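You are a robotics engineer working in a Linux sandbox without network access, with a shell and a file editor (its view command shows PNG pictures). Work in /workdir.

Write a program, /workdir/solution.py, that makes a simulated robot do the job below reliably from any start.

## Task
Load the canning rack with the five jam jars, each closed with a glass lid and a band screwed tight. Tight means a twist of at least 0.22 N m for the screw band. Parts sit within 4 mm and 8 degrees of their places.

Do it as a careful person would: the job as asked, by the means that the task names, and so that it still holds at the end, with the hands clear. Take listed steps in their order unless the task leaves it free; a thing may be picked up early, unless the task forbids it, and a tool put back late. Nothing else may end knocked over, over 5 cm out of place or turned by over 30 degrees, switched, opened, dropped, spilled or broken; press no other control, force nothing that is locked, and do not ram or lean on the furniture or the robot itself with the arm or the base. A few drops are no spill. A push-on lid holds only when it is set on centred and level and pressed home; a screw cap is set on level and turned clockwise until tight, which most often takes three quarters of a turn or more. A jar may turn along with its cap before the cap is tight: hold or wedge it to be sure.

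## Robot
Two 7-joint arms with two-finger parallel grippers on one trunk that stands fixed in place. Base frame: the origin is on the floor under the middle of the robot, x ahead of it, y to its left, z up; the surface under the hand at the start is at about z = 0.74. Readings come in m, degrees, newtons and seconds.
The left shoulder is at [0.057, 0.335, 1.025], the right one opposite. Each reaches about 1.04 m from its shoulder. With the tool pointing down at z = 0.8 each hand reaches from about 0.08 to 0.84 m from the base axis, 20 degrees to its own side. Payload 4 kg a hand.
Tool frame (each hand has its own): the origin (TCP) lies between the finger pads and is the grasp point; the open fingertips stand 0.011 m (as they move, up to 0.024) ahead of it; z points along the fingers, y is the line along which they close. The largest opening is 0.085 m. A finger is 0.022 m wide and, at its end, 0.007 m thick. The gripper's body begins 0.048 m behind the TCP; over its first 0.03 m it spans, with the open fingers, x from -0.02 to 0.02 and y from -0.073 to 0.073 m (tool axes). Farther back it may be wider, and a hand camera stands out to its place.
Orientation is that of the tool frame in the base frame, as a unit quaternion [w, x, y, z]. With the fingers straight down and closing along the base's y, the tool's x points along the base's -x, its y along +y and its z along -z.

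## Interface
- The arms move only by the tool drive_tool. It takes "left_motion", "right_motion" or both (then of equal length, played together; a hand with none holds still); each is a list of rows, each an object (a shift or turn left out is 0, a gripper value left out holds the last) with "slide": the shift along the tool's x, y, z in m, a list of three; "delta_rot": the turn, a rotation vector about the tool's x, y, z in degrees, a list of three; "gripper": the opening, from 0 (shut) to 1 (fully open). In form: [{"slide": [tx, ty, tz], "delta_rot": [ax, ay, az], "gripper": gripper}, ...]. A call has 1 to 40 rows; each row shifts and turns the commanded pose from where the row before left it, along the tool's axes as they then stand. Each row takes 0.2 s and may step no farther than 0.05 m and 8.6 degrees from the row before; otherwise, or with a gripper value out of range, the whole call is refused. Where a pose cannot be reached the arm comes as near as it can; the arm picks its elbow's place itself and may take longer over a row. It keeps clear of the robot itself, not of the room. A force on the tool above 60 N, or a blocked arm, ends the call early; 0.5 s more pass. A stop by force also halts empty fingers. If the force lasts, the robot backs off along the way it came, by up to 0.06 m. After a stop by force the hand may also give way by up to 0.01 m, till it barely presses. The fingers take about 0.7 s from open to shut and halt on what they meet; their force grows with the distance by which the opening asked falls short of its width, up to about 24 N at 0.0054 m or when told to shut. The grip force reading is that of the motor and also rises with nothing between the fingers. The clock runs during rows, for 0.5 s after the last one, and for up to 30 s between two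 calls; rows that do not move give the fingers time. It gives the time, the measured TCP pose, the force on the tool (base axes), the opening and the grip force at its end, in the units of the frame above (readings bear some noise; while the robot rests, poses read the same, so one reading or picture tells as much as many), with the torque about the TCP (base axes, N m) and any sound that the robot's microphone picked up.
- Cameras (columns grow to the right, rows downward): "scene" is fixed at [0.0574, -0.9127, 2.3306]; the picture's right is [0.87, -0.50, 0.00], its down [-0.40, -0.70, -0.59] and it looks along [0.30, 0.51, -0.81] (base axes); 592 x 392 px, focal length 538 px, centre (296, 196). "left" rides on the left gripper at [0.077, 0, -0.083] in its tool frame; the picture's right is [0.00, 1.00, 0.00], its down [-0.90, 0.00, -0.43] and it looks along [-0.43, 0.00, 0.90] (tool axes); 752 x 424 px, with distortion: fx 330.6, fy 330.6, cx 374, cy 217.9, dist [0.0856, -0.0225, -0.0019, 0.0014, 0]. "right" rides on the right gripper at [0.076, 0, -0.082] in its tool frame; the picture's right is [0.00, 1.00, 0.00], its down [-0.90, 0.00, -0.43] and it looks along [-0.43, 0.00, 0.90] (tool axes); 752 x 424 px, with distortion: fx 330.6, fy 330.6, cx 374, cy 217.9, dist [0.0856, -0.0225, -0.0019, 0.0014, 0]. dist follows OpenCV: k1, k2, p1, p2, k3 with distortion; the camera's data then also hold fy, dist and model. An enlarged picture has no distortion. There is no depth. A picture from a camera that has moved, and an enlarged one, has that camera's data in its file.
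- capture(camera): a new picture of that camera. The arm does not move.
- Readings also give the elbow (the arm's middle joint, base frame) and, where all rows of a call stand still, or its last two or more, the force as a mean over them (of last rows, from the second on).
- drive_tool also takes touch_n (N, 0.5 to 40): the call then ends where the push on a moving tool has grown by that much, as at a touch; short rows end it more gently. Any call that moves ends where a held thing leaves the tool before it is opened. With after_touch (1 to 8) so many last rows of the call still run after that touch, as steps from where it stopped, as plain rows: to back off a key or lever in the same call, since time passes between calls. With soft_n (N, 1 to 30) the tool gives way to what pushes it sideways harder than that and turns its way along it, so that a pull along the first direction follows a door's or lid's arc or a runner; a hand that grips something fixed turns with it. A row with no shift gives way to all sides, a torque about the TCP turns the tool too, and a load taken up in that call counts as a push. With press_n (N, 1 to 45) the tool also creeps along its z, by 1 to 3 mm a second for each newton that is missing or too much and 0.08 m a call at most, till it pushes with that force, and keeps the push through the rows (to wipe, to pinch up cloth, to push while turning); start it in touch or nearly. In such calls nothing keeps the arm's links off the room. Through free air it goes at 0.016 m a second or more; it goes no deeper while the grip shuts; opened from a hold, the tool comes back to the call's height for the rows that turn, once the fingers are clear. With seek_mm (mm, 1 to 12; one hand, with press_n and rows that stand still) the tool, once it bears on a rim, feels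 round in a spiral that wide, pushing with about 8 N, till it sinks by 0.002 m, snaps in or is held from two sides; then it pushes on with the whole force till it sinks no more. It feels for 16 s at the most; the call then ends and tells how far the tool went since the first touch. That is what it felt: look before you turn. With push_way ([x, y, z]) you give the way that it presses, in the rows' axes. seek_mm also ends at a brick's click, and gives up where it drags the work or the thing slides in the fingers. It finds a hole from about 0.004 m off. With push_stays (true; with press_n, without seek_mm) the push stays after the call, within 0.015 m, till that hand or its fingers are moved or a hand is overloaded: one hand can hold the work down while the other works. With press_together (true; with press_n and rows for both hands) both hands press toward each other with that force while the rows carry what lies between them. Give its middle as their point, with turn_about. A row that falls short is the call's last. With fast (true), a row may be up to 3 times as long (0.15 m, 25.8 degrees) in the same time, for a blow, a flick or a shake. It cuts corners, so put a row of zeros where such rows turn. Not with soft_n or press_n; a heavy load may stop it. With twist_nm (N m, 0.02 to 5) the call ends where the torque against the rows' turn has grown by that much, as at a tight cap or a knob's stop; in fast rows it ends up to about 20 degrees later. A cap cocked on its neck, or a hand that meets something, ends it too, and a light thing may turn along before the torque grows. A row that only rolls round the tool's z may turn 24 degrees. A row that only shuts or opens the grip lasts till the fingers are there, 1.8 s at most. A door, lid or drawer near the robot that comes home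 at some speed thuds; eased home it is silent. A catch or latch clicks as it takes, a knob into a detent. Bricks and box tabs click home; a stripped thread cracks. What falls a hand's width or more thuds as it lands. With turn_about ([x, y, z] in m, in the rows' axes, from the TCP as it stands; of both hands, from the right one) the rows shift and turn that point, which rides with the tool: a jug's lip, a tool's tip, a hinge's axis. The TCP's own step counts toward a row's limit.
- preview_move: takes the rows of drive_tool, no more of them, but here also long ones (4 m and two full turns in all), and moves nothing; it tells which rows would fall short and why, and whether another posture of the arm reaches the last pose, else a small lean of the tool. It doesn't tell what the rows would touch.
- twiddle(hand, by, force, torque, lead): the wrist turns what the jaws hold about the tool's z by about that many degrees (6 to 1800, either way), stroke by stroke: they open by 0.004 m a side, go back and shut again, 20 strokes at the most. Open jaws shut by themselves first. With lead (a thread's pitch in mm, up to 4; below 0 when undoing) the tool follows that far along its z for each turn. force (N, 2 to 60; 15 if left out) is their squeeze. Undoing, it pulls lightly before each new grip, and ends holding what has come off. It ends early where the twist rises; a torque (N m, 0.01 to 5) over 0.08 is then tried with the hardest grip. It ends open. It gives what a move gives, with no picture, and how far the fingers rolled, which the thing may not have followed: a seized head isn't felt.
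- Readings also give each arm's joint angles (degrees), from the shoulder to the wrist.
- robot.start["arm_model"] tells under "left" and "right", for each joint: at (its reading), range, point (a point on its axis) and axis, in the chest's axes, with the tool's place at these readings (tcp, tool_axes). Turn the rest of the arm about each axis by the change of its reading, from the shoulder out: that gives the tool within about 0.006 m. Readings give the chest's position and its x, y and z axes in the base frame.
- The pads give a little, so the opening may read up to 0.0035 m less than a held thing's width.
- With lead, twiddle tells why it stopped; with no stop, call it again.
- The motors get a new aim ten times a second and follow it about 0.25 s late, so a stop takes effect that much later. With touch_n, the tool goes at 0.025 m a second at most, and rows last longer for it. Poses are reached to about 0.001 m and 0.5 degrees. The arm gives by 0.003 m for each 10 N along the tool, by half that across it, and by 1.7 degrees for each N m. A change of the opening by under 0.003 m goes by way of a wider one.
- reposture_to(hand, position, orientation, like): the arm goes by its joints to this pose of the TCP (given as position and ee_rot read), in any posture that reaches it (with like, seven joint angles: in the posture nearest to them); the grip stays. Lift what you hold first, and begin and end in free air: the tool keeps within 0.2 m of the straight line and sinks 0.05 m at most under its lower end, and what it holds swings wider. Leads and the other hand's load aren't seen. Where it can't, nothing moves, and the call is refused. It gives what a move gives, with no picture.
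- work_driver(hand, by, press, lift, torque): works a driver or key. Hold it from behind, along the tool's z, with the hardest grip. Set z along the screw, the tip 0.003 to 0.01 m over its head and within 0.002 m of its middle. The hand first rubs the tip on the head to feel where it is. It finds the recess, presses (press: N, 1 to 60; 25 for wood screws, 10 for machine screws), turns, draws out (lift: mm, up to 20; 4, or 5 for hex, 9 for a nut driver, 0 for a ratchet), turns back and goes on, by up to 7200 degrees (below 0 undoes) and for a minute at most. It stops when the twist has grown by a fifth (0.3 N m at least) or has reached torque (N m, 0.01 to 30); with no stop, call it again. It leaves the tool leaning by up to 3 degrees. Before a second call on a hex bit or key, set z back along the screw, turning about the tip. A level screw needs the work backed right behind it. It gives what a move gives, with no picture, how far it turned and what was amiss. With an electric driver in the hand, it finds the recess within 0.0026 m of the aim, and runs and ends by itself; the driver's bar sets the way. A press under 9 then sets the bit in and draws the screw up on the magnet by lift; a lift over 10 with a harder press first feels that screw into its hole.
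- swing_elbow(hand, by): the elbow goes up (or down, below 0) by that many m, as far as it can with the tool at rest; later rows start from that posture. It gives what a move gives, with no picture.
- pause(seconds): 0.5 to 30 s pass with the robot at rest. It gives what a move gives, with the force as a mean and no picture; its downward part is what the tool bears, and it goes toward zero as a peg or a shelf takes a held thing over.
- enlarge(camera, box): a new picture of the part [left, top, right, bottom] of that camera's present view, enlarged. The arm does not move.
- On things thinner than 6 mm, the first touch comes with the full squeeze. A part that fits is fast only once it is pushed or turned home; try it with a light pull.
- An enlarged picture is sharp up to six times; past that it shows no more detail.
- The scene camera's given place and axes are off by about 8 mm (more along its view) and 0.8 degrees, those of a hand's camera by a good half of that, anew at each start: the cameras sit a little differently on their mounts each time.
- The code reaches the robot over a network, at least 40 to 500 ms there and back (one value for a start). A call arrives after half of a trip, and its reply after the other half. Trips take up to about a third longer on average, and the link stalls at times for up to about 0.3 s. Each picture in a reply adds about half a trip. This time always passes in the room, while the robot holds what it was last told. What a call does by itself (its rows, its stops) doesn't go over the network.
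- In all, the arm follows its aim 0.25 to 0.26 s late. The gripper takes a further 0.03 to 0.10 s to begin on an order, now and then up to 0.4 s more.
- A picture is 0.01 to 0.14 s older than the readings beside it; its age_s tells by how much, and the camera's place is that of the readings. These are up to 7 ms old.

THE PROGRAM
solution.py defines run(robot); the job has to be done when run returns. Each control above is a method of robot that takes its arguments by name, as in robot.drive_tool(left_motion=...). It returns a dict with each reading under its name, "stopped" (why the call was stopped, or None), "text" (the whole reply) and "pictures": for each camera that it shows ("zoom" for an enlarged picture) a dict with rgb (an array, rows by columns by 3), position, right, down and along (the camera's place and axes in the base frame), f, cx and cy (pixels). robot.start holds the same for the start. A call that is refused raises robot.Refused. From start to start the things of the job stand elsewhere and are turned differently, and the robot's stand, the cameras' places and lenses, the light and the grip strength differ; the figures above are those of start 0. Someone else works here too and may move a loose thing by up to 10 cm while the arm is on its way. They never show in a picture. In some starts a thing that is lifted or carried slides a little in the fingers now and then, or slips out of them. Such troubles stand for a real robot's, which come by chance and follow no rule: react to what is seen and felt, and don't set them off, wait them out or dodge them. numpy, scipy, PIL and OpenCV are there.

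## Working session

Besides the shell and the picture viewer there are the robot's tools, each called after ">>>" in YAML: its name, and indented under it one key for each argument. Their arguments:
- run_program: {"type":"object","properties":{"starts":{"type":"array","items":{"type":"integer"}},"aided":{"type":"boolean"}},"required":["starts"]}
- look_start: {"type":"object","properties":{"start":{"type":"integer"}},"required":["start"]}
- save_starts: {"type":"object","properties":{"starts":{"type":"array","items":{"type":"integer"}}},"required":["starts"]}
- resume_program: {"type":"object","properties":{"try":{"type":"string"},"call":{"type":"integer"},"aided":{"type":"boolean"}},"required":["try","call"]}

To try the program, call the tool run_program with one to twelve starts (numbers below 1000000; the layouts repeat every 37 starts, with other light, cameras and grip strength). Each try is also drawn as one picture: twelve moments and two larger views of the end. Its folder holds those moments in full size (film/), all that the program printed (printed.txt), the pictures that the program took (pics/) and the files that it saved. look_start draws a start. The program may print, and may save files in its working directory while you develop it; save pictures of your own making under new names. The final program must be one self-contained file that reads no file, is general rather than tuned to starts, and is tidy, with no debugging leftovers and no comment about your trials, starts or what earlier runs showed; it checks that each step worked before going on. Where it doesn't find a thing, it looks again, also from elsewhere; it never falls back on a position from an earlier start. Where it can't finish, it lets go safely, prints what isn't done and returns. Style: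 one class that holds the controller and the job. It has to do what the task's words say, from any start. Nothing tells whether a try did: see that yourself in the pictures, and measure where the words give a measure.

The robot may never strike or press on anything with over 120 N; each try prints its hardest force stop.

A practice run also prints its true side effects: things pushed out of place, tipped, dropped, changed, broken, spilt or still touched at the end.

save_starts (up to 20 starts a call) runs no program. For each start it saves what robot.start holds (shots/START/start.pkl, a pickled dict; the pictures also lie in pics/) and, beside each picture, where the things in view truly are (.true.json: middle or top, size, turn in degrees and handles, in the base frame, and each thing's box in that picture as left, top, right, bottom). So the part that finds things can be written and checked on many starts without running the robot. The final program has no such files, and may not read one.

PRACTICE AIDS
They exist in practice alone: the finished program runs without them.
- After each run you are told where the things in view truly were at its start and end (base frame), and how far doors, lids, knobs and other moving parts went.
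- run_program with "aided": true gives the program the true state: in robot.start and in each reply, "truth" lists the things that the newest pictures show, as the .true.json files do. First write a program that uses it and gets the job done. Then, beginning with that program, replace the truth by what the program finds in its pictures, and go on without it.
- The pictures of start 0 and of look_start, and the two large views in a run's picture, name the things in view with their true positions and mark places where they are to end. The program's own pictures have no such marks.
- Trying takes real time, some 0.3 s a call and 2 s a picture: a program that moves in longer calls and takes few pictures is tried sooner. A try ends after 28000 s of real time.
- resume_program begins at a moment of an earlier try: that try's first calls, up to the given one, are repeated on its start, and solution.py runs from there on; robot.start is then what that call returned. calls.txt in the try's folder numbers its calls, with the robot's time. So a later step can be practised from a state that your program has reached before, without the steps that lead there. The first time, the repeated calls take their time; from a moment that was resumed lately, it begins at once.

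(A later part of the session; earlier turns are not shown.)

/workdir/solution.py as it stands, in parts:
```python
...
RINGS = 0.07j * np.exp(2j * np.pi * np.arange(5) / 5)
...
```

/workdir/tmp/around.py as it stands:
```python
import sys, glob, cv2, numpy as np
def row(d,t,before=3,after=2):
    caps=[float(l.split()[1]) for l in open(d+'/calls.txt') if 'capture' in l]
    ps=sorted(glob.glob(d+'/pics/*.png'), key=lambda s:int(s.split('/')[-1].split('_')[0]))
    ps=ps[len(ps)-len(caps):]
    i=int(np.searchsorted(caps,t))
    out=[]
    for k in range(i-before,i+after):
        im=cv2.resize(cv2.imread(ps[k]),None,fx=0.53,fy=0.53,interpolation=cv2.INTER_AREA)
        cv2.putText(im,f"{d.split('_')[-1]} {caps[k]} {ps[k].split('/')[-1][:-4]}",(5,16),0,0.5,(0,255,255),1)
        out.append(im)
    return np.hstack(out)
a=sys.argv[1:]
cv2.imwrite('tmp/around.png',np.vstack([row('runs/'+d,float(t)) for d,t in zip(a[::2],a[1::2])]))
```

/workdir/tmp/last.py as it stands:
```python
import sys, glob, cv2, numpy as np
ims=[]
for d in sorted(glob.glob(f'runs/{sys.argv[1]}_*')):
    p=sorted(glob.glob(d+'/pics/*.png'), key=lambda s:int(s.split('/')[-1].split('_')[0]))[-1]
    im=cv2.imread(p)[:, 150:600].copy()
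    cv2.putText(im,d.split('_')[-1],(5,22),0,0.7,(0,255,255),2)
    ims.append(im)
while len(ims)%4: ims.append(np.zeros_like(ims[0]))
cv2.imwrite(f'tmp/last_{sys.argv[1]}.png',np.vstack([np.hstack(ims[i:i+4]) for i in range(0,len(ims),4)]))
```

>>> run_program:
  starts: [127,128,129,130,131,132,133,134,135,136]
  aided: false

```text
start 127: the program ran to its end; ended at 1113 s after 555 calls; force stops 0; side effects: none; picture: runs/029_start127/film.png
truly, at the start (base frame, m): canning rack middle [0.62, 0.137, 0.757], turned 88.0 degrees; apricot jam jar middle [0.476, 0.302, 0.783], turned 161.0 degrees; glass jar lid middle [0.672, -0.087, 0.748], turned -7.0 degrees; apricot jam jar middle [0.429, 0.192, 0.783], turned 99.0 degrees; glass jar lid middle [0.447, 0.119, 0.748], turned 176.0 degrees; apricot jam jar middle [0.488, 0.527, 0.783], turned 19.0 degrees; glass jar lid middle [0.741, -0.302, 0.748], turned 6.0 degrees; apricot jam jar middle [0.668, 0.339, 0.783], turned 19.0 degrees; glass jar lid middle [0.59, -0.37, 0.748], turned -153.0 degrees; apricot jam jar middle [0.518, 0.432, 0.783], turned -57.0 degrees; glass jar lid middle [0.773, 0.098, 0.748], turned -102.0 degrees; screw band middle [0.576, -0.034, 0.752], turned -83.0 degrees; screw band middle [0.422, -0.095, 0.752], turned 179.0 degrees; screw band middle [0.716, -0.203, 0.752], turned 85.0 degrees; screw band middle [0.495, -0.184, 0.752], turned -3.0 degrees; screw band middle [0.752, -0.09, 0.752], turned 116.0 degrees
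truly, at the end (base frame, m): canning rack middle [0.62, 0.137, 0.757], turned 88.0 degrees; apricot jam jar middle [0.674, 0.094, 0.788], turned 61.0 degrees; glass jar lid middle [0.675, 0.093, 0.832], turned -34.0 degrees; apricot jam jar middle [0.6, 0.203, 0.788], turned 78.0 degrees; glass jar lid middle [0.677, 0.176, 0.832], turned 171.0 degrees; apricot jam jar middle [0.55, 0.137, 0.788], turned -17.0 degrees; glass jar lid middle [0.596, 0.071, 0.832], turned 2.0 degrees; apricot jam jar middle [0.677, 0.176, 0.788], turned -28.0 degrees; glass jar lid middle [0.6, 0.202, 0.832], turned -116.0 degrees; apricot jam jar middle [0.596, 0.071, 0.788], turned -104.0 degrees; glass jar lid middle [0.551, 0.137, 0.832], turned -95.0 degrees; screw band middle [0.674, 0.094, 0.831], turned -78.0 degrees; screw band middle [0.677, 0.176, 0.831], turned -135.0 degrees; screw band middle [0.596, 0.071, 0.831], turned -138.0 degrees; screw band middle [0.6, 0.203, 0.831], turned -91.0 degrees; screw band middle [0.55, 0.137, 0.831], turned -152.0 degrees
Done: five jars are closed tight and stand in the rack.

start 128: the program ran to its end; ended at 1063 s after 558 calls; force stops 0; side effects: none; picture: runs/029_start128/film.png
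truly, at the start (base frame, m): canning rack middle [0.675, -0.019, 0.757], turned -89.0 degrees; apricot jam jar middle [0.677, 0.21, 0.783], turned -133.0 degrees; glass jar lid middle [0.481, -0.338, 0.748], turned 22.0 degrees; apricot jam jar middle [0.552, 0.375, 0.783], turned -122.0 degrees; glass jar lid middle [0.493, -0.109, 0.748], turned -50.0 degrees; apricot jam jar middle [0.794, 0.273, 0.783], turned 5.0 degrees; glass jar lid middle [0.802, -0.231, 0.748], turned 138.0 degrees; apricot jam jar middle [0.546, 0.284, 0.783], turned 106.0 degrees; glass jar lid middle [0.598, -0.208, 0.748], turned -35.0 degrees; apricot jam jar middle [0.414, 0.085, 0.783], turned -17.0 degrees; glass jar lid middle [0.516, 0.083, 0.748], turned -13.0 degrees; screw band middle [0.445, -0.2, 0.752], turned 1.0 degrees; screw band middle [0.678, -0.353, 0.752], turned -163.0 degrees; screw band middle [0.837, -0.401, 0.752], turned -75.0 degrees; screw band middle [0.466, -0.514, 0.752], turned -162.0 degrees
truly, at the end (base frame, m): canning rack middle [0.675, -0.019, 0.757], turned -89.0 degrees; apricot jam jar middle [0.697, -0.085, 0.788], turned 163.0 degrees; glass jar lid middle [0.618, -0.061, 0.832], turned 10.0 degrees; apricot jam jar middle [0.618, 0.02, 0.788], turned 178.0 degrees; glass jar lid middle [0.698, -0.085, 0.832], turned -78.0 degrees; apricot jam jar middle [0.695, 0.049, 0.788], turned -38.0 degrees; glass jar lid middle [0.618, 0.02, 0.832], turned 155.0 degrees; apricot jam jar middle [0.618, -0.062, 0.788], turned 76.0 degrees; glass jar lid middle [0.694, 0.049, 0.832], turned -10.0 degrees; apricot jam jar middle [0.745, -0.018, 0.788], turned -63.0 degrees; glass jar lid middle [0.746, -0.017, 0.832], turned -61.0 degrees;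 screw band middle [0.618, -0.062, 0.831], turned 78.0 degrees; screw band middle [0.745, -0.018, 0.831], turned 16.0 degrees; screw band middle [0.697, -0.085, 0.831], turned -113.0 degrees; screw band middle [0.618, 0.02, 0.831], turned -35.0 degrees; screw band middle [0.695, 0.049, 0.831], turned -59.0 degrees
Done: five jars are closed tight and stand in the rack.

start 129: the program ran to its end; ended at 1124 s after 588 calls; force stops 0; side effects: none; picture: runs/029_start129/film.png
truly, at the start (base frame, m): canning rack middle [0.646, 0.145, 0.757], turned -177.0 degrees; apricot jam jar middle [0.84, 0.378, 0.783], turned 108.0 degrees; glass jar lid middle [0.784, -0.025, 0.748], turned -37.0 degrees; apricot jam jar middle [0.414, 0.21, 0.783], turned 158.0 degrees; glass jar lid middle [0.471, -0.363, 0.748], turned 20.0 degrees; apricot jam jar middle [0.513, 0.455, 0.783], turned -94.0 degrees; glass jar lid middle [0.353, -0.013, 0.748], turned -64.0 degrees; apricot jam jar middle [0.664, 0.37, 0.783], turned -130.0 degrees; glass jar lid middle [0.469, 0.078, 0.748], turned -156.0 degrees; apricot jam jar middle [0.443, 0.343, 0.783], turned 66.0 degrees; glass jar lid middle [0.407, -0.193, 0.748], turned 168.0 degrees; screw band middle [0.57, -0.052, 0.752], turned 48.0 degrees; screw band middle [0.642, -0.358, 0.752], turned -94.0 degrees; screw band middle [0.665, -0.047, 0.752], turned -82.0 degrees; screw band middle [0.498, -0.235, 0.752], turned 45.0 degrees; screw band middle [0.612, -0.26, 0.752], turned -101.0 degrees
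truly, at the end (base frame, m): canning rack middle [0.646, 0.145, 0.757], turned -177.0 degrees; apricot jam jar middle [0.581, 0.12, 0.788], turned -7.0 degrees; glass jar lid middle [0.581, 0.121, 0.832], turned -56.0 degrees; apricot jam jar middle [0.685, 0.205, 0.788], turned 103.0 degrees; glass jar lid middle [0.602, 0.201, 0.832], turned 74.0 degrees; apricot jam jar middle [0.602, 0.201, 0.788], turned -140.0 degrees; glass jar lid middle [0.685, 0.205, 0.832], turned -88.0 degrees; apricot jam jar middle [0.712, 0.127, 0.788], turned -172.0 degrees; glass jar lid middle [0.713, 0.126, 0.832], turned -164.0 degrees; apricot jam jar middle [0.649, 0.075, 0.788], turned -126.0 degrees; glass jar lid middle [0.65, 0.075, 0.832], turned 32.0 degrees; screw band middle [0.712, 0.127, 0.831], turned 87.0 degrees; screw band middle [0.581, 0.12, 0.831], turned -47.0 degrees; screw band middle [0.685, 0.205, 0.831], turned -87.0 degrees; screw band middle [0.649, 0.075, 0.831], turned -148.0 degrees; screw band middle [0.602, 0.201, 0.831], turned 12.0 degrees
Done: five jars are closed tight and stand in the rack.

start 130: the program ran to its end; ended at 1054 s after 543 calls; force stops 0; side effects: none; picture: runs/029_start130/film.png
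truly, at the start (base frame, m): canning rack middle [0.669, -0.013, 0.757], turned -92.0 degrees; apricot jam jar middle [0.762, 0.171, 0.783], turned 25.0 degrees; glass jar lid middle [0.668, 0.154, 0.748], turned -48.0 degrees; apricot jam jar middle [0.567, 0.256, 0.783], turned -14.0 degrees; glass jar lid middle [0.822, -0.11, 0.748], turned -102.0 degrees; apricot jam jar middle [0.479, 0.33, 0.783], turned -141.0 degrees; glass jar lid middle [0.474, -0.363, 0.748], turned 29.0 degrees; apricot jam jar middle [0.695, 0.307, 0.783], turned 72.0 degrees; glass jar lid middle [0.442, -0.119, 0.748], turned 65.0 degrees; apricot jam jar middle [0.426, 0.103, 0.783], turned 91.0 degrees; glass jar lid middle [0.563, -0.459, 0.748], turned 125.0 degrees; screw band middle [0.695, -0.285, 0.752], turned 26.0 degrees; screw band middle [0.67, -0.201, 0.752], turned -96.0 degrees; screw band middle [0.788, -0.27, 0.752], turned 71.0 degrees; screw band middle [0.548, -0.215, 0.752], turned 42.0 degrees; screw band middle [0.72, -0.447, 0.752], turned 93.0 degrees
truly, at the end (base frame, m): canning rack middle [0.669, -0.013, 0.757], turned -92.0 degrees; apricot jam jar middle [0.691, 0.053, 0.788], turned -1.0 degrees; glass jar lid middle [0.691, 0.053, 0.832], turned -36.0 degrees; apricot jam jar middle [0.689, -0.081, 0.788], turned -87.0 degrees; glass jar lid middle [0.61, -0.054, 0.832], turned -124.0 degrees; apricot jam jar middle [0.611, -0.053, 0.788], turned 155.0 degrees; glass jar lid middle [0.689, -0.082, 0.832], turned 37.0 degrees; apricot jam jar middle [0.614, 0.029, 0.788], turned 3.0 degrees; glass jar lid middle [0.738, -0.017, 0.832], turned 41.0 degrees; apricot jam jar middle [0.738, -0.016, 0.788], turned 49.0 degrees; glass jar lid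 middle [0.613, 0.029, 0.832], turned 154.0 degrees; screw band middle [0.689, -0.081, 0.831], turned 67.0 degrees; screw band middle [0.691, 0.053, 0.831], turned 30.0 degrees; screw band middle [0.611, -0.053, 0.831], turned 121.0 degrees; screw band middle [0.738, -0.016, 0.831], turned 77.0 degrees; screw band middle [0.614, 0.029, 0.831], turned 159.0 degrees
Done: five jars are closed tight and stand in the rack.

start 131: the program ran to its end; ended at 1128 s after 521 calls; force stops 0; side effects: none; picture: runs/029_start131/film.png
truly, at the start (base frame, m): canning rack middle [0.608, 0.036, 0.757], turned -89.0 degrees; apricot jam jar middle [0.388, 0.087, 0.783], turned -40.0 degrees; glass jar lid middle [0.412, -0.369, 0.748], turned 23.0 degrees; apricot jam jar middle [0.656, 0.303, 0.783], turned 156.0 degrees; glass jar lid middle [0.733, -0.288, 0.748], turned -133.0 degrees; apricot jam jar middle [0.337, 0.263, 0.783], turned 166.0 degrees; glass jar lid middle [0.804, -0.157, 0.748], turned -107.0 degrees; apricot jam jar middle [0.594, 0.514, 0.783], turned -153.0 degrees; glass jar lid middle [0.764, -0.07, 0.748], turned -16.0 degrees; apricot jam jar middle [0.44, 0.207, 0.783], turned -70.0 degrees; glass jar lid middle [0.656, -0.463, 0.748], turned 66.0 degrees; screw band middle [0.529, -0.167, 0.752], turned -177.0 degrees; screw band middle [0.553, -0.281, 0.752], turned -74.0 degrees; screw band middle [0.44, -0.114, 0.752], turned -25.0 degrees; screw band middle [0.781, 0.12, 0.752], turned 0.0 degrees; screw band middle [0.671, -0.149, 0.752], turned -3.0 degrees
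truly, at the end (base frame, m): canning rack middle [0.608, 0.036, 0.757], turned -89.0 degrees; apricot jam jar middle [0.629, 0.104, 0.788], turned -41.0 degrees; glass jar lid middle [0.678, 0.04, 0.832], turned 65.0 degrees; apricot jam jar middle [0.551, -0.006, 0.788], turned 66.0 degrees; glass jar lid middle [0.63, -0.028, 0.832], turned -131.0 degrees; apricot jam jar middle [0.678, 0.039, 0.788], turned 138.0 degrees; glass jar lid middle [0.55, 0.076, 0.832], turned -101.0 degrees; apricot jam jar middle [0.55, 0.077, 0.788], turned 129.0 degrees; glass jar lid middle [0.551, -0.005, 0.832], turned -47.0 degrees; apricot jam jar middle [0.63, -0.029, 0.788], turned -116.0 degrees; glass jar lid middle [0.628, 0.104, 0.832], turned 130.0 degrees; screw band middle [0.63, -0.029, 0.831], turned -171.0 degrees; screw band middle [0.629, 0.104, 0.831], turned 13.0 degrees; screw band middle [0.678, 0.039, 0.831], turned -3.0 degrees; screw band middle [0.55, 0.077, 0.831], turned -10.0 degrees; screw band middle [0.551, -0.006, 0.831], turned 10.0 degrees
Done: five jars are closed tight and stand in the rack.

start 132: the program ran to its end; ended at 1248 s after 610 calls; force stops 0; side effects: none; picture: runs/029_start132/film.png
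truly, at the start (base frame, m): canning rack middle [0.705, 0.149, 0.757], turned -84.0 degrees; apricot jam jar middle [0.514, 0.213, 0.783], turned -109.0 degrees; glass jar lid middle [0.529, 0.082, 0.748], turned 31.0 degrees; apricot jam jar middle [0.603, 0.319, 0.783], turned 99.0 degrees; glass jar lid middle [0.719, -0.062, 0.748], turned 88.0 degrees; apricot jam jar middle [0.715, 0.371, 0.783], turned -100.0 degrees; glass jar lid middle [0.619, -0.242, 0.748], turned -47.0 degrees; apricot jam jar middle [0.817, 0.344, 0.783], turned 14.0 degrees; glass jar lid middle [0.846, -0.176, 0.748], turned 149.0 degrees; apricot jam jar middle [0.43, 0.357, 0.783], turned 59.0 degrees; glass jar lid middle [0.415, -0.169, 0.748], turned -95.0 degrees; screw band middle [0.586, -0.036, 0.752], turned -22.0 degrees; screw band middle [0.381, -0.031, 0.752], turned 85.0 degrees; screw band middle [0.82, -0.031, 0.752], turned -146.0 degrees; screw band middle [0.759, -0.171, 0.752], turned -171.0 degrees; screw band middle [0.788, -0.314, 0.752], turned -141.0 degrees
truly, at the end (base frame, m): canning rack middle [0.705, 0.149, 0.757], turned -84.0 degrees; apricot jam jar middle [0.733, 0.086, 0.788], turned -170.0 degrees; glass jar lid middle [0.775, 0.155, 0.832], turned 64.0 degrees; apricot jam jar middle [0.775, 0.156, 0.788], turned 107.0 degrees; glass jar lid middle [0.654, 0.102, 0.832], turned 89.0 degrees; apricot jam jar middle [0.719, 0.217, 0.788], turned -150.0 degrees; glass jar lid middle [0.719, 0.218, 0.832], turned -16.0 degrees; apricot jam jar middle [0.644, 0.184, 0.788], turned -38.0 degrees; glass jar lid middle [0.643, 0.185, 0.832], turned 156.0 degrees; apricot jam jar middle [0.653, 0.102, 0.788], turned 18.0 degrees; glass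 jar lid middle [0.732, 0.085, 0.832], turned -115.0 degrees; screw band middle [0.733, 0.086, 0.831], turned -22.0 degrees; screw band middle [0.775, 0.156, 0.831], turned 180.0 degrees; screw band middle [0.644, 0.184, 0.831], turned 96.0 degrees; screw band middle [0.719, 0.217, 0.831], turned -103.0 degrees; screw band middle [0.653, 0.102, 0.831], turned -79.0 degrees
At 1157.2 s: stopped in row 8 (left hand): the held thing left the tool; the commanded pose is now the measured one
Done: five jars are closed tight and stand in the rack.

start 133: the program ran to its end; ended at 1056 s after 561 calls; force stops 0; side effects: none; picture: runs/029_start133/film.png
truly, at the start (base frame, m): canning rack middle [0.514, 0.082, 0.757], turned -10.0 degrees; apricot jam jar middle [0.755, 0.268, 0.783], turned -147.0 degrees; glass jar lid middle [0.809, -0.117, 0.748], turned 5.0 degrees; apricot jam jar middle [0.646, 0.282, 0.783], turned 143.0 degrees; glass jar lid middle [0.427, -0.187, 0.748], turned 63.0 degrees; apricot jam jar middle [0.401, 0.28, 0.783], turned -167.0 degrees; glass jar lid middle [0.596, -0.21, 0.748], turned -88.0 degrees; apricot jam jar middle [0.795, 0.173, 0.783], turned -11.0 degrees; glass jar lid middle [0.641, -0.091, 0.748], turned 170.0 degrees; apricot jam jar middle [0.711, 0.407, 0.783], turned 9.0 degrees; glass jar lid middle [0.6, -0.342, 0.748], turned -11.0 degrees; screw band middle [0.485, -0.482, 0.752], turned -49.0 degrees; screw band middle [0.703, -0.308, 0.752], turned -3.0 degrees; screw band middle [0.755, -0.198, 0.752], turned -158.0 degrees; screw band middle [0.695, 0.095, 0.752], turned 27.0 degrees; screw band middle [0.728, -0.395, 0.752], turned 61.0 degrees
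truly, at the end (base frame, m): canning rack middle [0.514, 0.082, 0.757], turned -10.0 degrees; apricot jam jar middle [0.463, 0.032, 0.788], turned 149.0 degrees; glass jar lid middle [0.452, 0.113, 0.832], turned 35.0 degrees; apricot jam jar middle [0.545, 0.017, 0.788], turned 55.0 degrees; glass jar lid middle [0.584, 0.091, 0.832], turned 50.0 degrees; apricot jam jar middle [0.584, 0.09, 0.788], turned 135.0 degrees; glass jar lid middle [0.528, 0.148, 0.832], turned -16.0 degrees; apricot jam jar middle [0.453, 0.113, 0.788], turned -91.0 degrees; glass jar lid middle [0.545, 0.016, 0.832], turned 114.0 degrees; apricot jam jar middle [0.527, 0.149, 0.788], turned 0.0 degrees; glass jar lid middle [0.463, 0.031, 0.832], turned -12.0 degrees; screw band middle [0.545, 0.017, 0.831], turned 6.0 degrees; screw band middle [0.527, 0.149, 0.831], turned 155.0 degrees; screw band middle [0.453, 0.113, 0.831], turned -81.0 degrees; screw band middle [0.584, 0.09, 0.831], turned 22.0 degrees; screw band middle [0.463, 0.032, 0.831], turned 105.0 degrees
Done: five jars are closed tight and stand in the rack.

start 134: the program ran to its end; ended at 1153 s after 583 calls; force stops 0; side effects: none; picture: runs/029_start134/film.png
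truly, at the start (base frame, m): canning rack middle [0.6, -0.083, 0.757], turned -85.0 degrees; apricot jam jar middle [0.675, 0.314, 0.783], turned -70.0 degrees; glass jar lid middle [0.319, -0.27, 0.748], turned -154.0 degrees; apricot jam jar middle [0.672, 0.138, 0.783], turned -21.0 degrees; glass jar lid middle [0.41, -0.016, 0.748], turned -20.0 degrees; apricot jam jar middle [0.522, 0.159, 0.783], turned -157.0 degrees; glass jar lid middle [0.423, -0.452, 0.748], turned 144.0 degrees; apricot jam jar middle [0.315, 0.033, 0.783], turned -131.0 degrees; glass jar lid middle [0.806, -0.096, 0.748], turned -125.0 degrees; apricot jam jar middle [0.594, 0.411, 0.783], turned 43.0 degrees; glass jar lid middle [0.41, -0.155, 0.748], turned 177.0 degrees; screw band middle [0.447, -0.299, 0.752], turned 147.0 degrees; screw band middle [0.875, -0.319, 0.752], turned -23.0 degrees; screw band middle [0.573, -0.288, 0.752], turned -168.0 degrees; screw band middle [0.518, -0.522, 0.752], turned 74.0 degrees; screw band middle [0.666, -0.377, 0.752], turned -88.0 degrees
truly, at the end (base frame, m): canning rack middle [0.6, -0.083, 0.757], turned -85.0 degrees; glass jar lid middle [0.615, -0.015, 0.832], turned 153.0 degrees; apricot jam jar middle [0.616, -0.016, 0.788], turned -126.0 degrees; glass jar lid middle [0.67, -0.08, 0.832], turned 177.0 degrees; apricot jam jar middle [0.669, -0.078, 0.788], turned 17.0 degrees; glass jar lid middle [0.549, -0.129, 0.832], turned 78.0 degrees; apricot jam jar middle [0.627, -0.148, 0.788], turned 22.0 degrees; glass jar lid middle [0.541, -0.046, 0.832], turned -121.0 degrees; apricot jam jar middle [0.54, -0.046, 0.788], turned -25.0 degrees; glass jar lid middle [0.626, -0.148, 0.832], turned -2.0 degrees; screw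 band middle [0.627, -0.148, 0.831], turned 2.0 degrees; screw band middle [0.54, -0.046, 0.831], turned 14.0 degrees; screw band middle [0.669, -0.078, 0.831], turned 39.0 degrees; screw band middle [0.548, -0.129, 0.831], turned 0.0 degrees; screw band middle [0.616, -0.016, 0.831], turned -83.0 degrees
Done: five jars are closed tight and stand in the rack.

start 135: the program ran to its end; ended at 1171 s after 605 calls; force stops 0; side effects: none; picture: runs/029_start135/film.png
truly, at the start (base frame, m): canning rack middle [0.61, 0.15, 0.757], turned -90.0 degrees; apricot jam jar middle [0.788, 0.477, 0.783], turned 109.0 degrees; glass jar lid middle [0.558, -0.231, 0.748], turned -166.0 degrees; apricot jam jar middle [0.474, 0.318, 0.783], turned -14.0 degrees; glass jar lid middle [0.584, -0.02, 0.748], turned 110.0 degrees; apricot jam jar middle [0.669, 0.508, 0.783], turned 149.0 degrees; glass jar lid middle [0.361, -0.023, 0.748], turned -44.0 degrees; apricot jam jar middle [0.553, 0.569, 0.783], turned 111.0 degrees; glass jar lid middle [0.649, 0.344, 0.748], turned -57.0 degrees; apricot jam jar middle [0.725, 0.308, 0.783], turned -90.0 degrees; glass jar lid middle [0.537, -0.369, 0.748], turned 88.0 degrees; screw band middle [0.683, -0.104, 0.752], turned 88.0 degrees; screw band middle [0.331, -0.148, 0.752], turned 42.0 degrees; screw band middle [0.724, -0.023, 0.752], turned -80.0 degrees; screw band middle [0.447, 0.194, 0.752], turned -124.0 degrees; screw band middle [0.77, 0.076, 0.752], turned -14.0 degrees
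truly, at the end (base frame, m): canning rack middle [0.61, 0.15, 0.757], turned -90.0 degrees; apricot jam jar middle [0.553, 0.19, 0.788], turned 31.0 degrees; glass jar lid middle [0.553, 0.11, 0.832], turned 161.0 degrees; apricot jam jar middle [0.631, 0.218, 0.788], turned -66.0 degrees; glass jar lid middle [0.63, 0.083, 0.832], turned 82.0 degrees; apricot jam jar middle [0.63, 0.084, 0.788], turned 51.0 degrees; glass jar lid middle [0.679, 0.15, 0.832], turned -37.0 degrees; apricot jam jar middle [0.552, 0.11, 0.788], turned -17.0 degrees; glass jar lid middle [0.631, 0.217, 0.832], turned -111.0 degrees; apricot jam jar middle [0.68, 0.15, 0.788], turned -130.0 degrees; glass jar lid middle [0.552, 0.191, 0.832], turned 106.0 degrees; screw band middle [0.63, 0.084, 0.831], turned 107.0 degrees; screw band middle [0.631, 0.218, 0.831], turned 89.0 degrees; screw band middle [0.552, 0.11, 0.831], turned -88.0 degrees; screw band middle [0.68, 0.15, 0.831], turned -92.0 degrees; screw band middle [0.553, 0.19, 0.831], turned -92.0 degrees
Done: five jars are closed tight and stand in the rack.

start 136: the program ran to its end; ended at 1169 s after 554 calls; force stops 0; side effects: none; picture: runs/029_start136/film.png
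truly, at the start (base frame, m): canning rack middle [0.66, 0.0, 0.757], turned -90.0 degrees; apricot jam jar middle [0.631, 0.207, 0.783], turned 111.0 degrees; glass jar lid middle [0.823, -0.108, 0.748], turned 95.0 degrees; apricot jam jar middle [0.766, 0.246, 0.783], turned 33.0 degrees; glass jar lid middle [0.367, -0.266, 0.748], turned 86.0 degrees; apricot jam jar middle [0.761, 0.417, 0.783], turned 38.0 degrees; glass jar lid middle [0.881, -0.322, 0.748], turned 27.0 degrees; apricot jam jar middle [0.639, 0.353, 0.783], turned -52.0 degrees; glass jar lid middle [0.479, -0.045, 0.748], turned -43.0 degrees; apricot jam jar middle [0.664, 0.496, 0.783], turned -160.0 degrees; glass jar lid middle [0.57, -0.211, 0.748], turned -170.0 degrees; screw band middle [0.604, -0.356, 0.752], turned -135.0 degrees; screw band middle [0.696, -0.409, 0.752], turned -104.0 degrees; screw band middle [0.494, 0.136, 0.752], turned 102.0 degrees; screw band middle [0.795, -0.206, 0.752], turned 29.0 degrees; screw band middle [0.702, -0.236, 0.752], turned 110.0 degrees
truly, at the end (base frame, m): canning rack middle [0.66, 0.0, 0.757], turned -90.0 degrees; apricot jam jar middle [0.729, -0.001, 0.788], turned 46.0 degrees; glass jar lid middle [0.602, 0.041, 0.832], turned 74.0 degrees; apricot jam jar middle [0.681, -0.068, 0.788], turned -31.0 degrees; glass jar lid middle [0.68, -0.068, 0.832], turned 77.0 degrees; apricot jam jar middle [0.603, 0.041, 0.788], turned -54.0 degrees; glass jar lid middle [0.604, -0.042, 0.832], turned 32.0 degrees; apricot jam jar middle [0.682, 0.066, 0.788], turned -105.0 degrees; glass jar lid middle [0.73, 0.0, 0.832], turned -77.0 degrees; apricot jam jar middle [0.603, -0.041, 0.788], turned 109.0 degrees; glass jar lid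 middle [0.682, 0.065, 0.832], turned -151.0 degrees; screw band middle [0.682, 0.066, 0.831], turned -61.0 degrees; screw band middle [0.603, 0.041, 0.831], turned -65.0 degrees; screw band middle [0.729, -0.001, 0.831], turned 89.0 degrees; screw band middle [0.603, -0.041, 0.831], turned -45.0 degrees; screw band middle [0.681, -0.068, 0.831], turned 152.0 degrees
Done: five jars are closed tight and stand in the rack.
```

```bash
cd /workdir && python tmp/last.py 028 && python tmp/last.py 029 && python - <<'EOF'
import cv2, numpy as np
a=np.vstack([cv2.imread('tmp/last_028.png'),cv2.imread('tmp/last_029.png')])
cv2.imwrite('tmp/last_both.png',cv2.resize(a,None,fx=0.65,fy=0.65,interpolation=cv2.INTER_AREA))
EOF
python tmp/around.py 029_start132 1157.2 028_start123 935.5 028_start125 961.1; cmp solution.py runs/029_start136/solution.py && cmp solution.py runs/026_start100/solution.py && echo same; grep -nE "truth|open\(|pickle|imwrite" solution.py; cat runs/02[6-9]_*/printed.txt | sed 's/At [0-9.]* s: //; s/row [0-9]* (.* hand)//' | sort | uniq -c
```

```text
same
     37 Done: five jars are closed tight and stand in the rack.
      5 stopped in : the held thing left the tool; the commanded pose is now the measured one
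      4 the band does not go down at the lidded jar
      2 the jar touched down too soon
```

View /workdir/tmp/last_both.png

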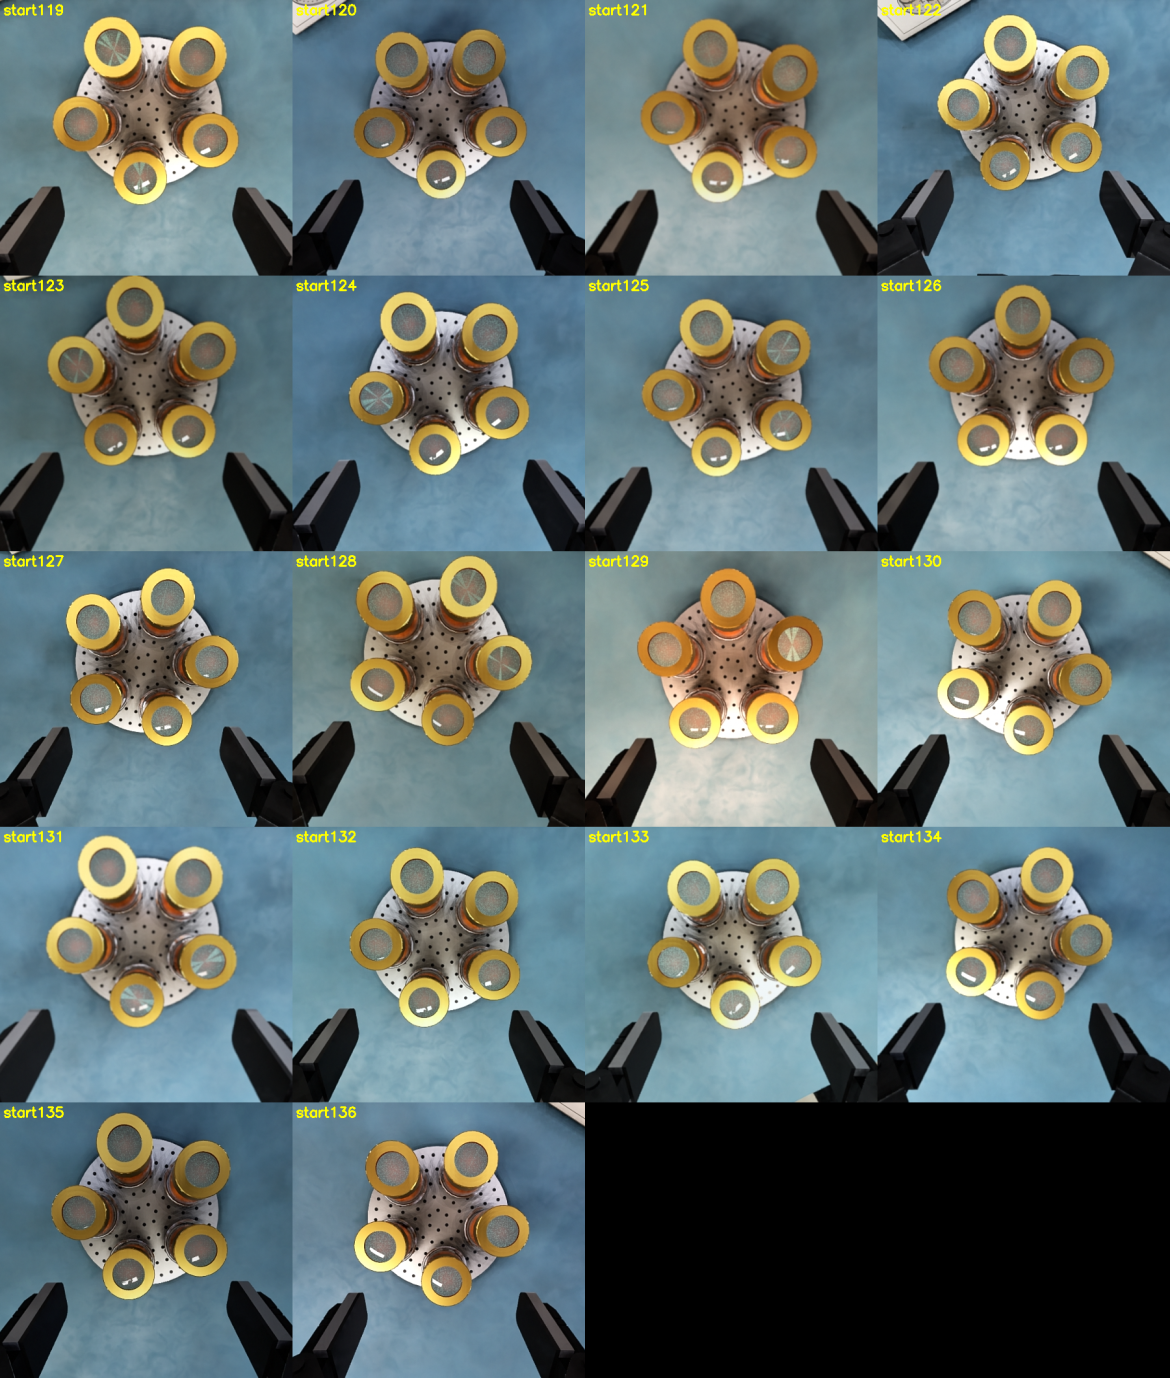

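View /workdir/tmp/around.png

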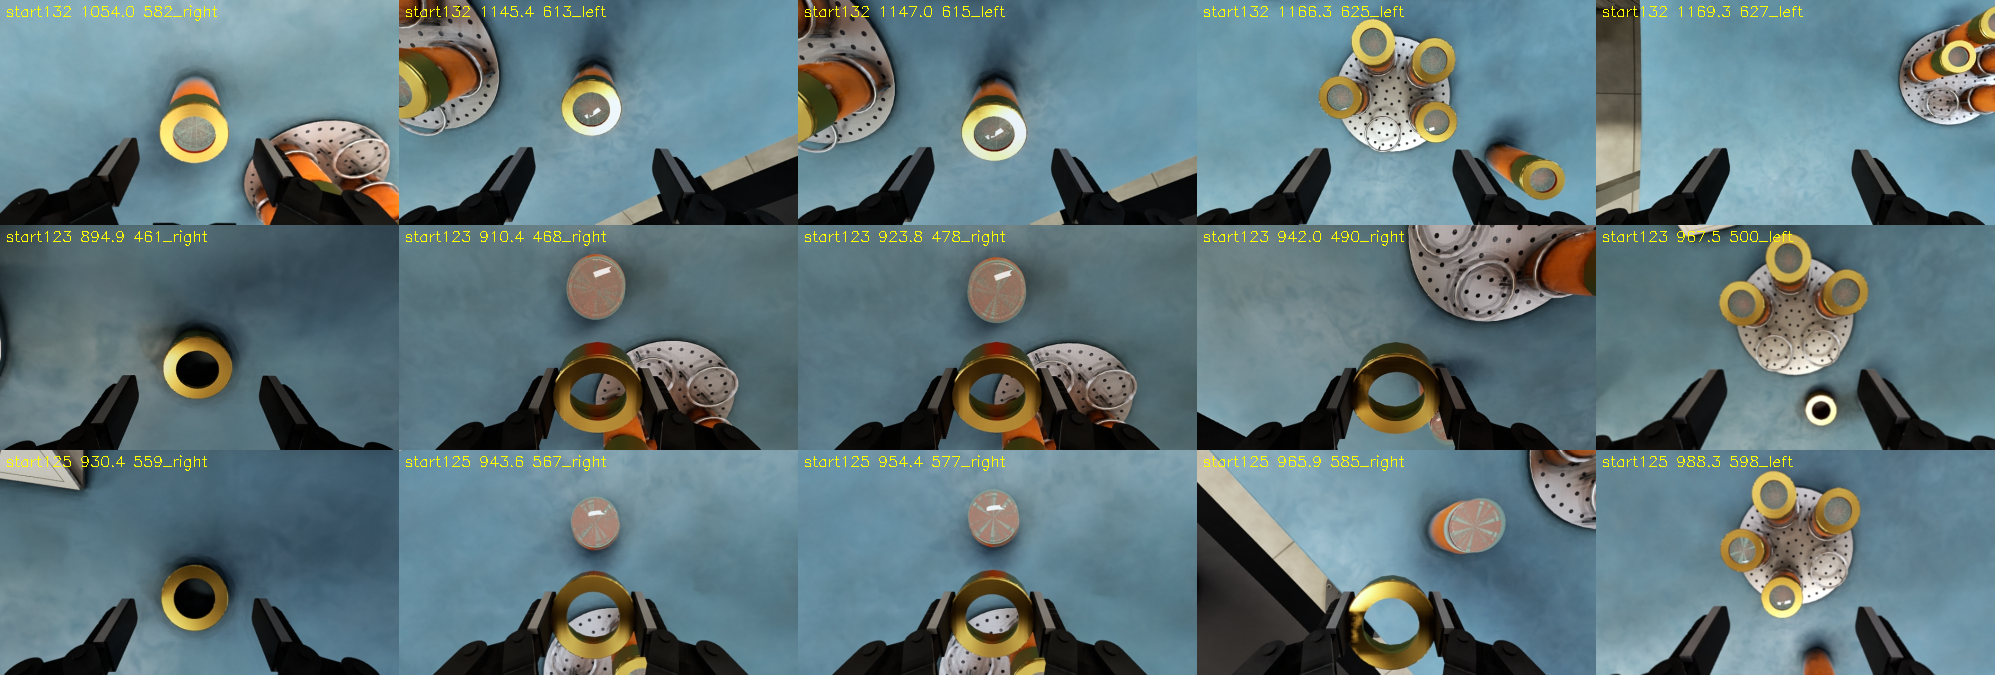

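```bash
cd /workdir && python - <<'EOF'
import numpy as np
from solution import RINGS
D={127:((620,137,88),"674 94 600 203 550 137 677 176 596 71 675 93 677 176 596 71 600 202 551 137"),
128:((675,-19,-89),"697 -85 618 20 695 49 618 -62 745 -18 618 -61 698 -85 618 20 694 49 746 -17"),
129:((646,145,-177),"581 120 685 205 602 201 712 127 649 75 581 121 602 201 685 205 713 126 650 75"),
130:((669,-13,-92),"691 53 689 -81 611 -53 614 29 738 -16 691 53 610 -54 689 -82 738 -17 613 29"),
131:((608,36,-89),"629 104 551 -6 678 39 550 77 630 -29 678 40 630 -28 550 76 551 -5 628 104"),
132:((705,149,-84),"733 86 775 156 719 217 644 184 653 102 775 155 654 102 719 218 643 185 732 85"),
133:((514,82,-10),"463 32 545 17 584 90 453 113 527 149 452 113 584 91 528 148 545 16 463 31"),
134:((600,-83,-85),"616 -16 669 -78 627 -148 540 -46 548 -129 615 -15 670 -80 549 -129 541 -46 626 -148"),
135:((610,150,-90),"553 190 631 218 630 84 552 110 680 150 553 110 630 83 679 150 631 217 552 191"),
136:((660,0,-90),"729 -1 681 -68 603 41 682 66 603 -41 602 41 680 -68 604 -42 730 0 682 65")}
for s,((x,y,t),p) in D.items():
    p=np.array(p.split(),float).reshape(-1,2)@[1,1j]
    d=abs(p[:,None]-(x+1j*y+1000*RINGS*np.exp(1j*np.radians(t)))).min(1)
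    print(s,'jar/band %.1f mm, lid %.1f mm'%(d[:5].max(),d[5:].max()))
EOF
```

```text
127 jar/band 2.4 mm, lid 2.6 mm
128 jar/band 1.4 mm, lid 1.8 mm
129 jar/band 1.6 mm, lid 1.6 mm
130 jar/band 2.0 mm, lid 2.1 mm
131 jar/band 1.8 mm, lid 2.8 mm
132 jar/band 1.1 mm, lid 1.7 mm
133 jar/band 2.1 mm, lid 3.5 mm
134 jar/band 1.3 mm, lid 3.1 mm
135 jar/band 1.8 mm, lid 1.7 mm
136 jar/band 1.6 mm, lid 2.2 mm
```

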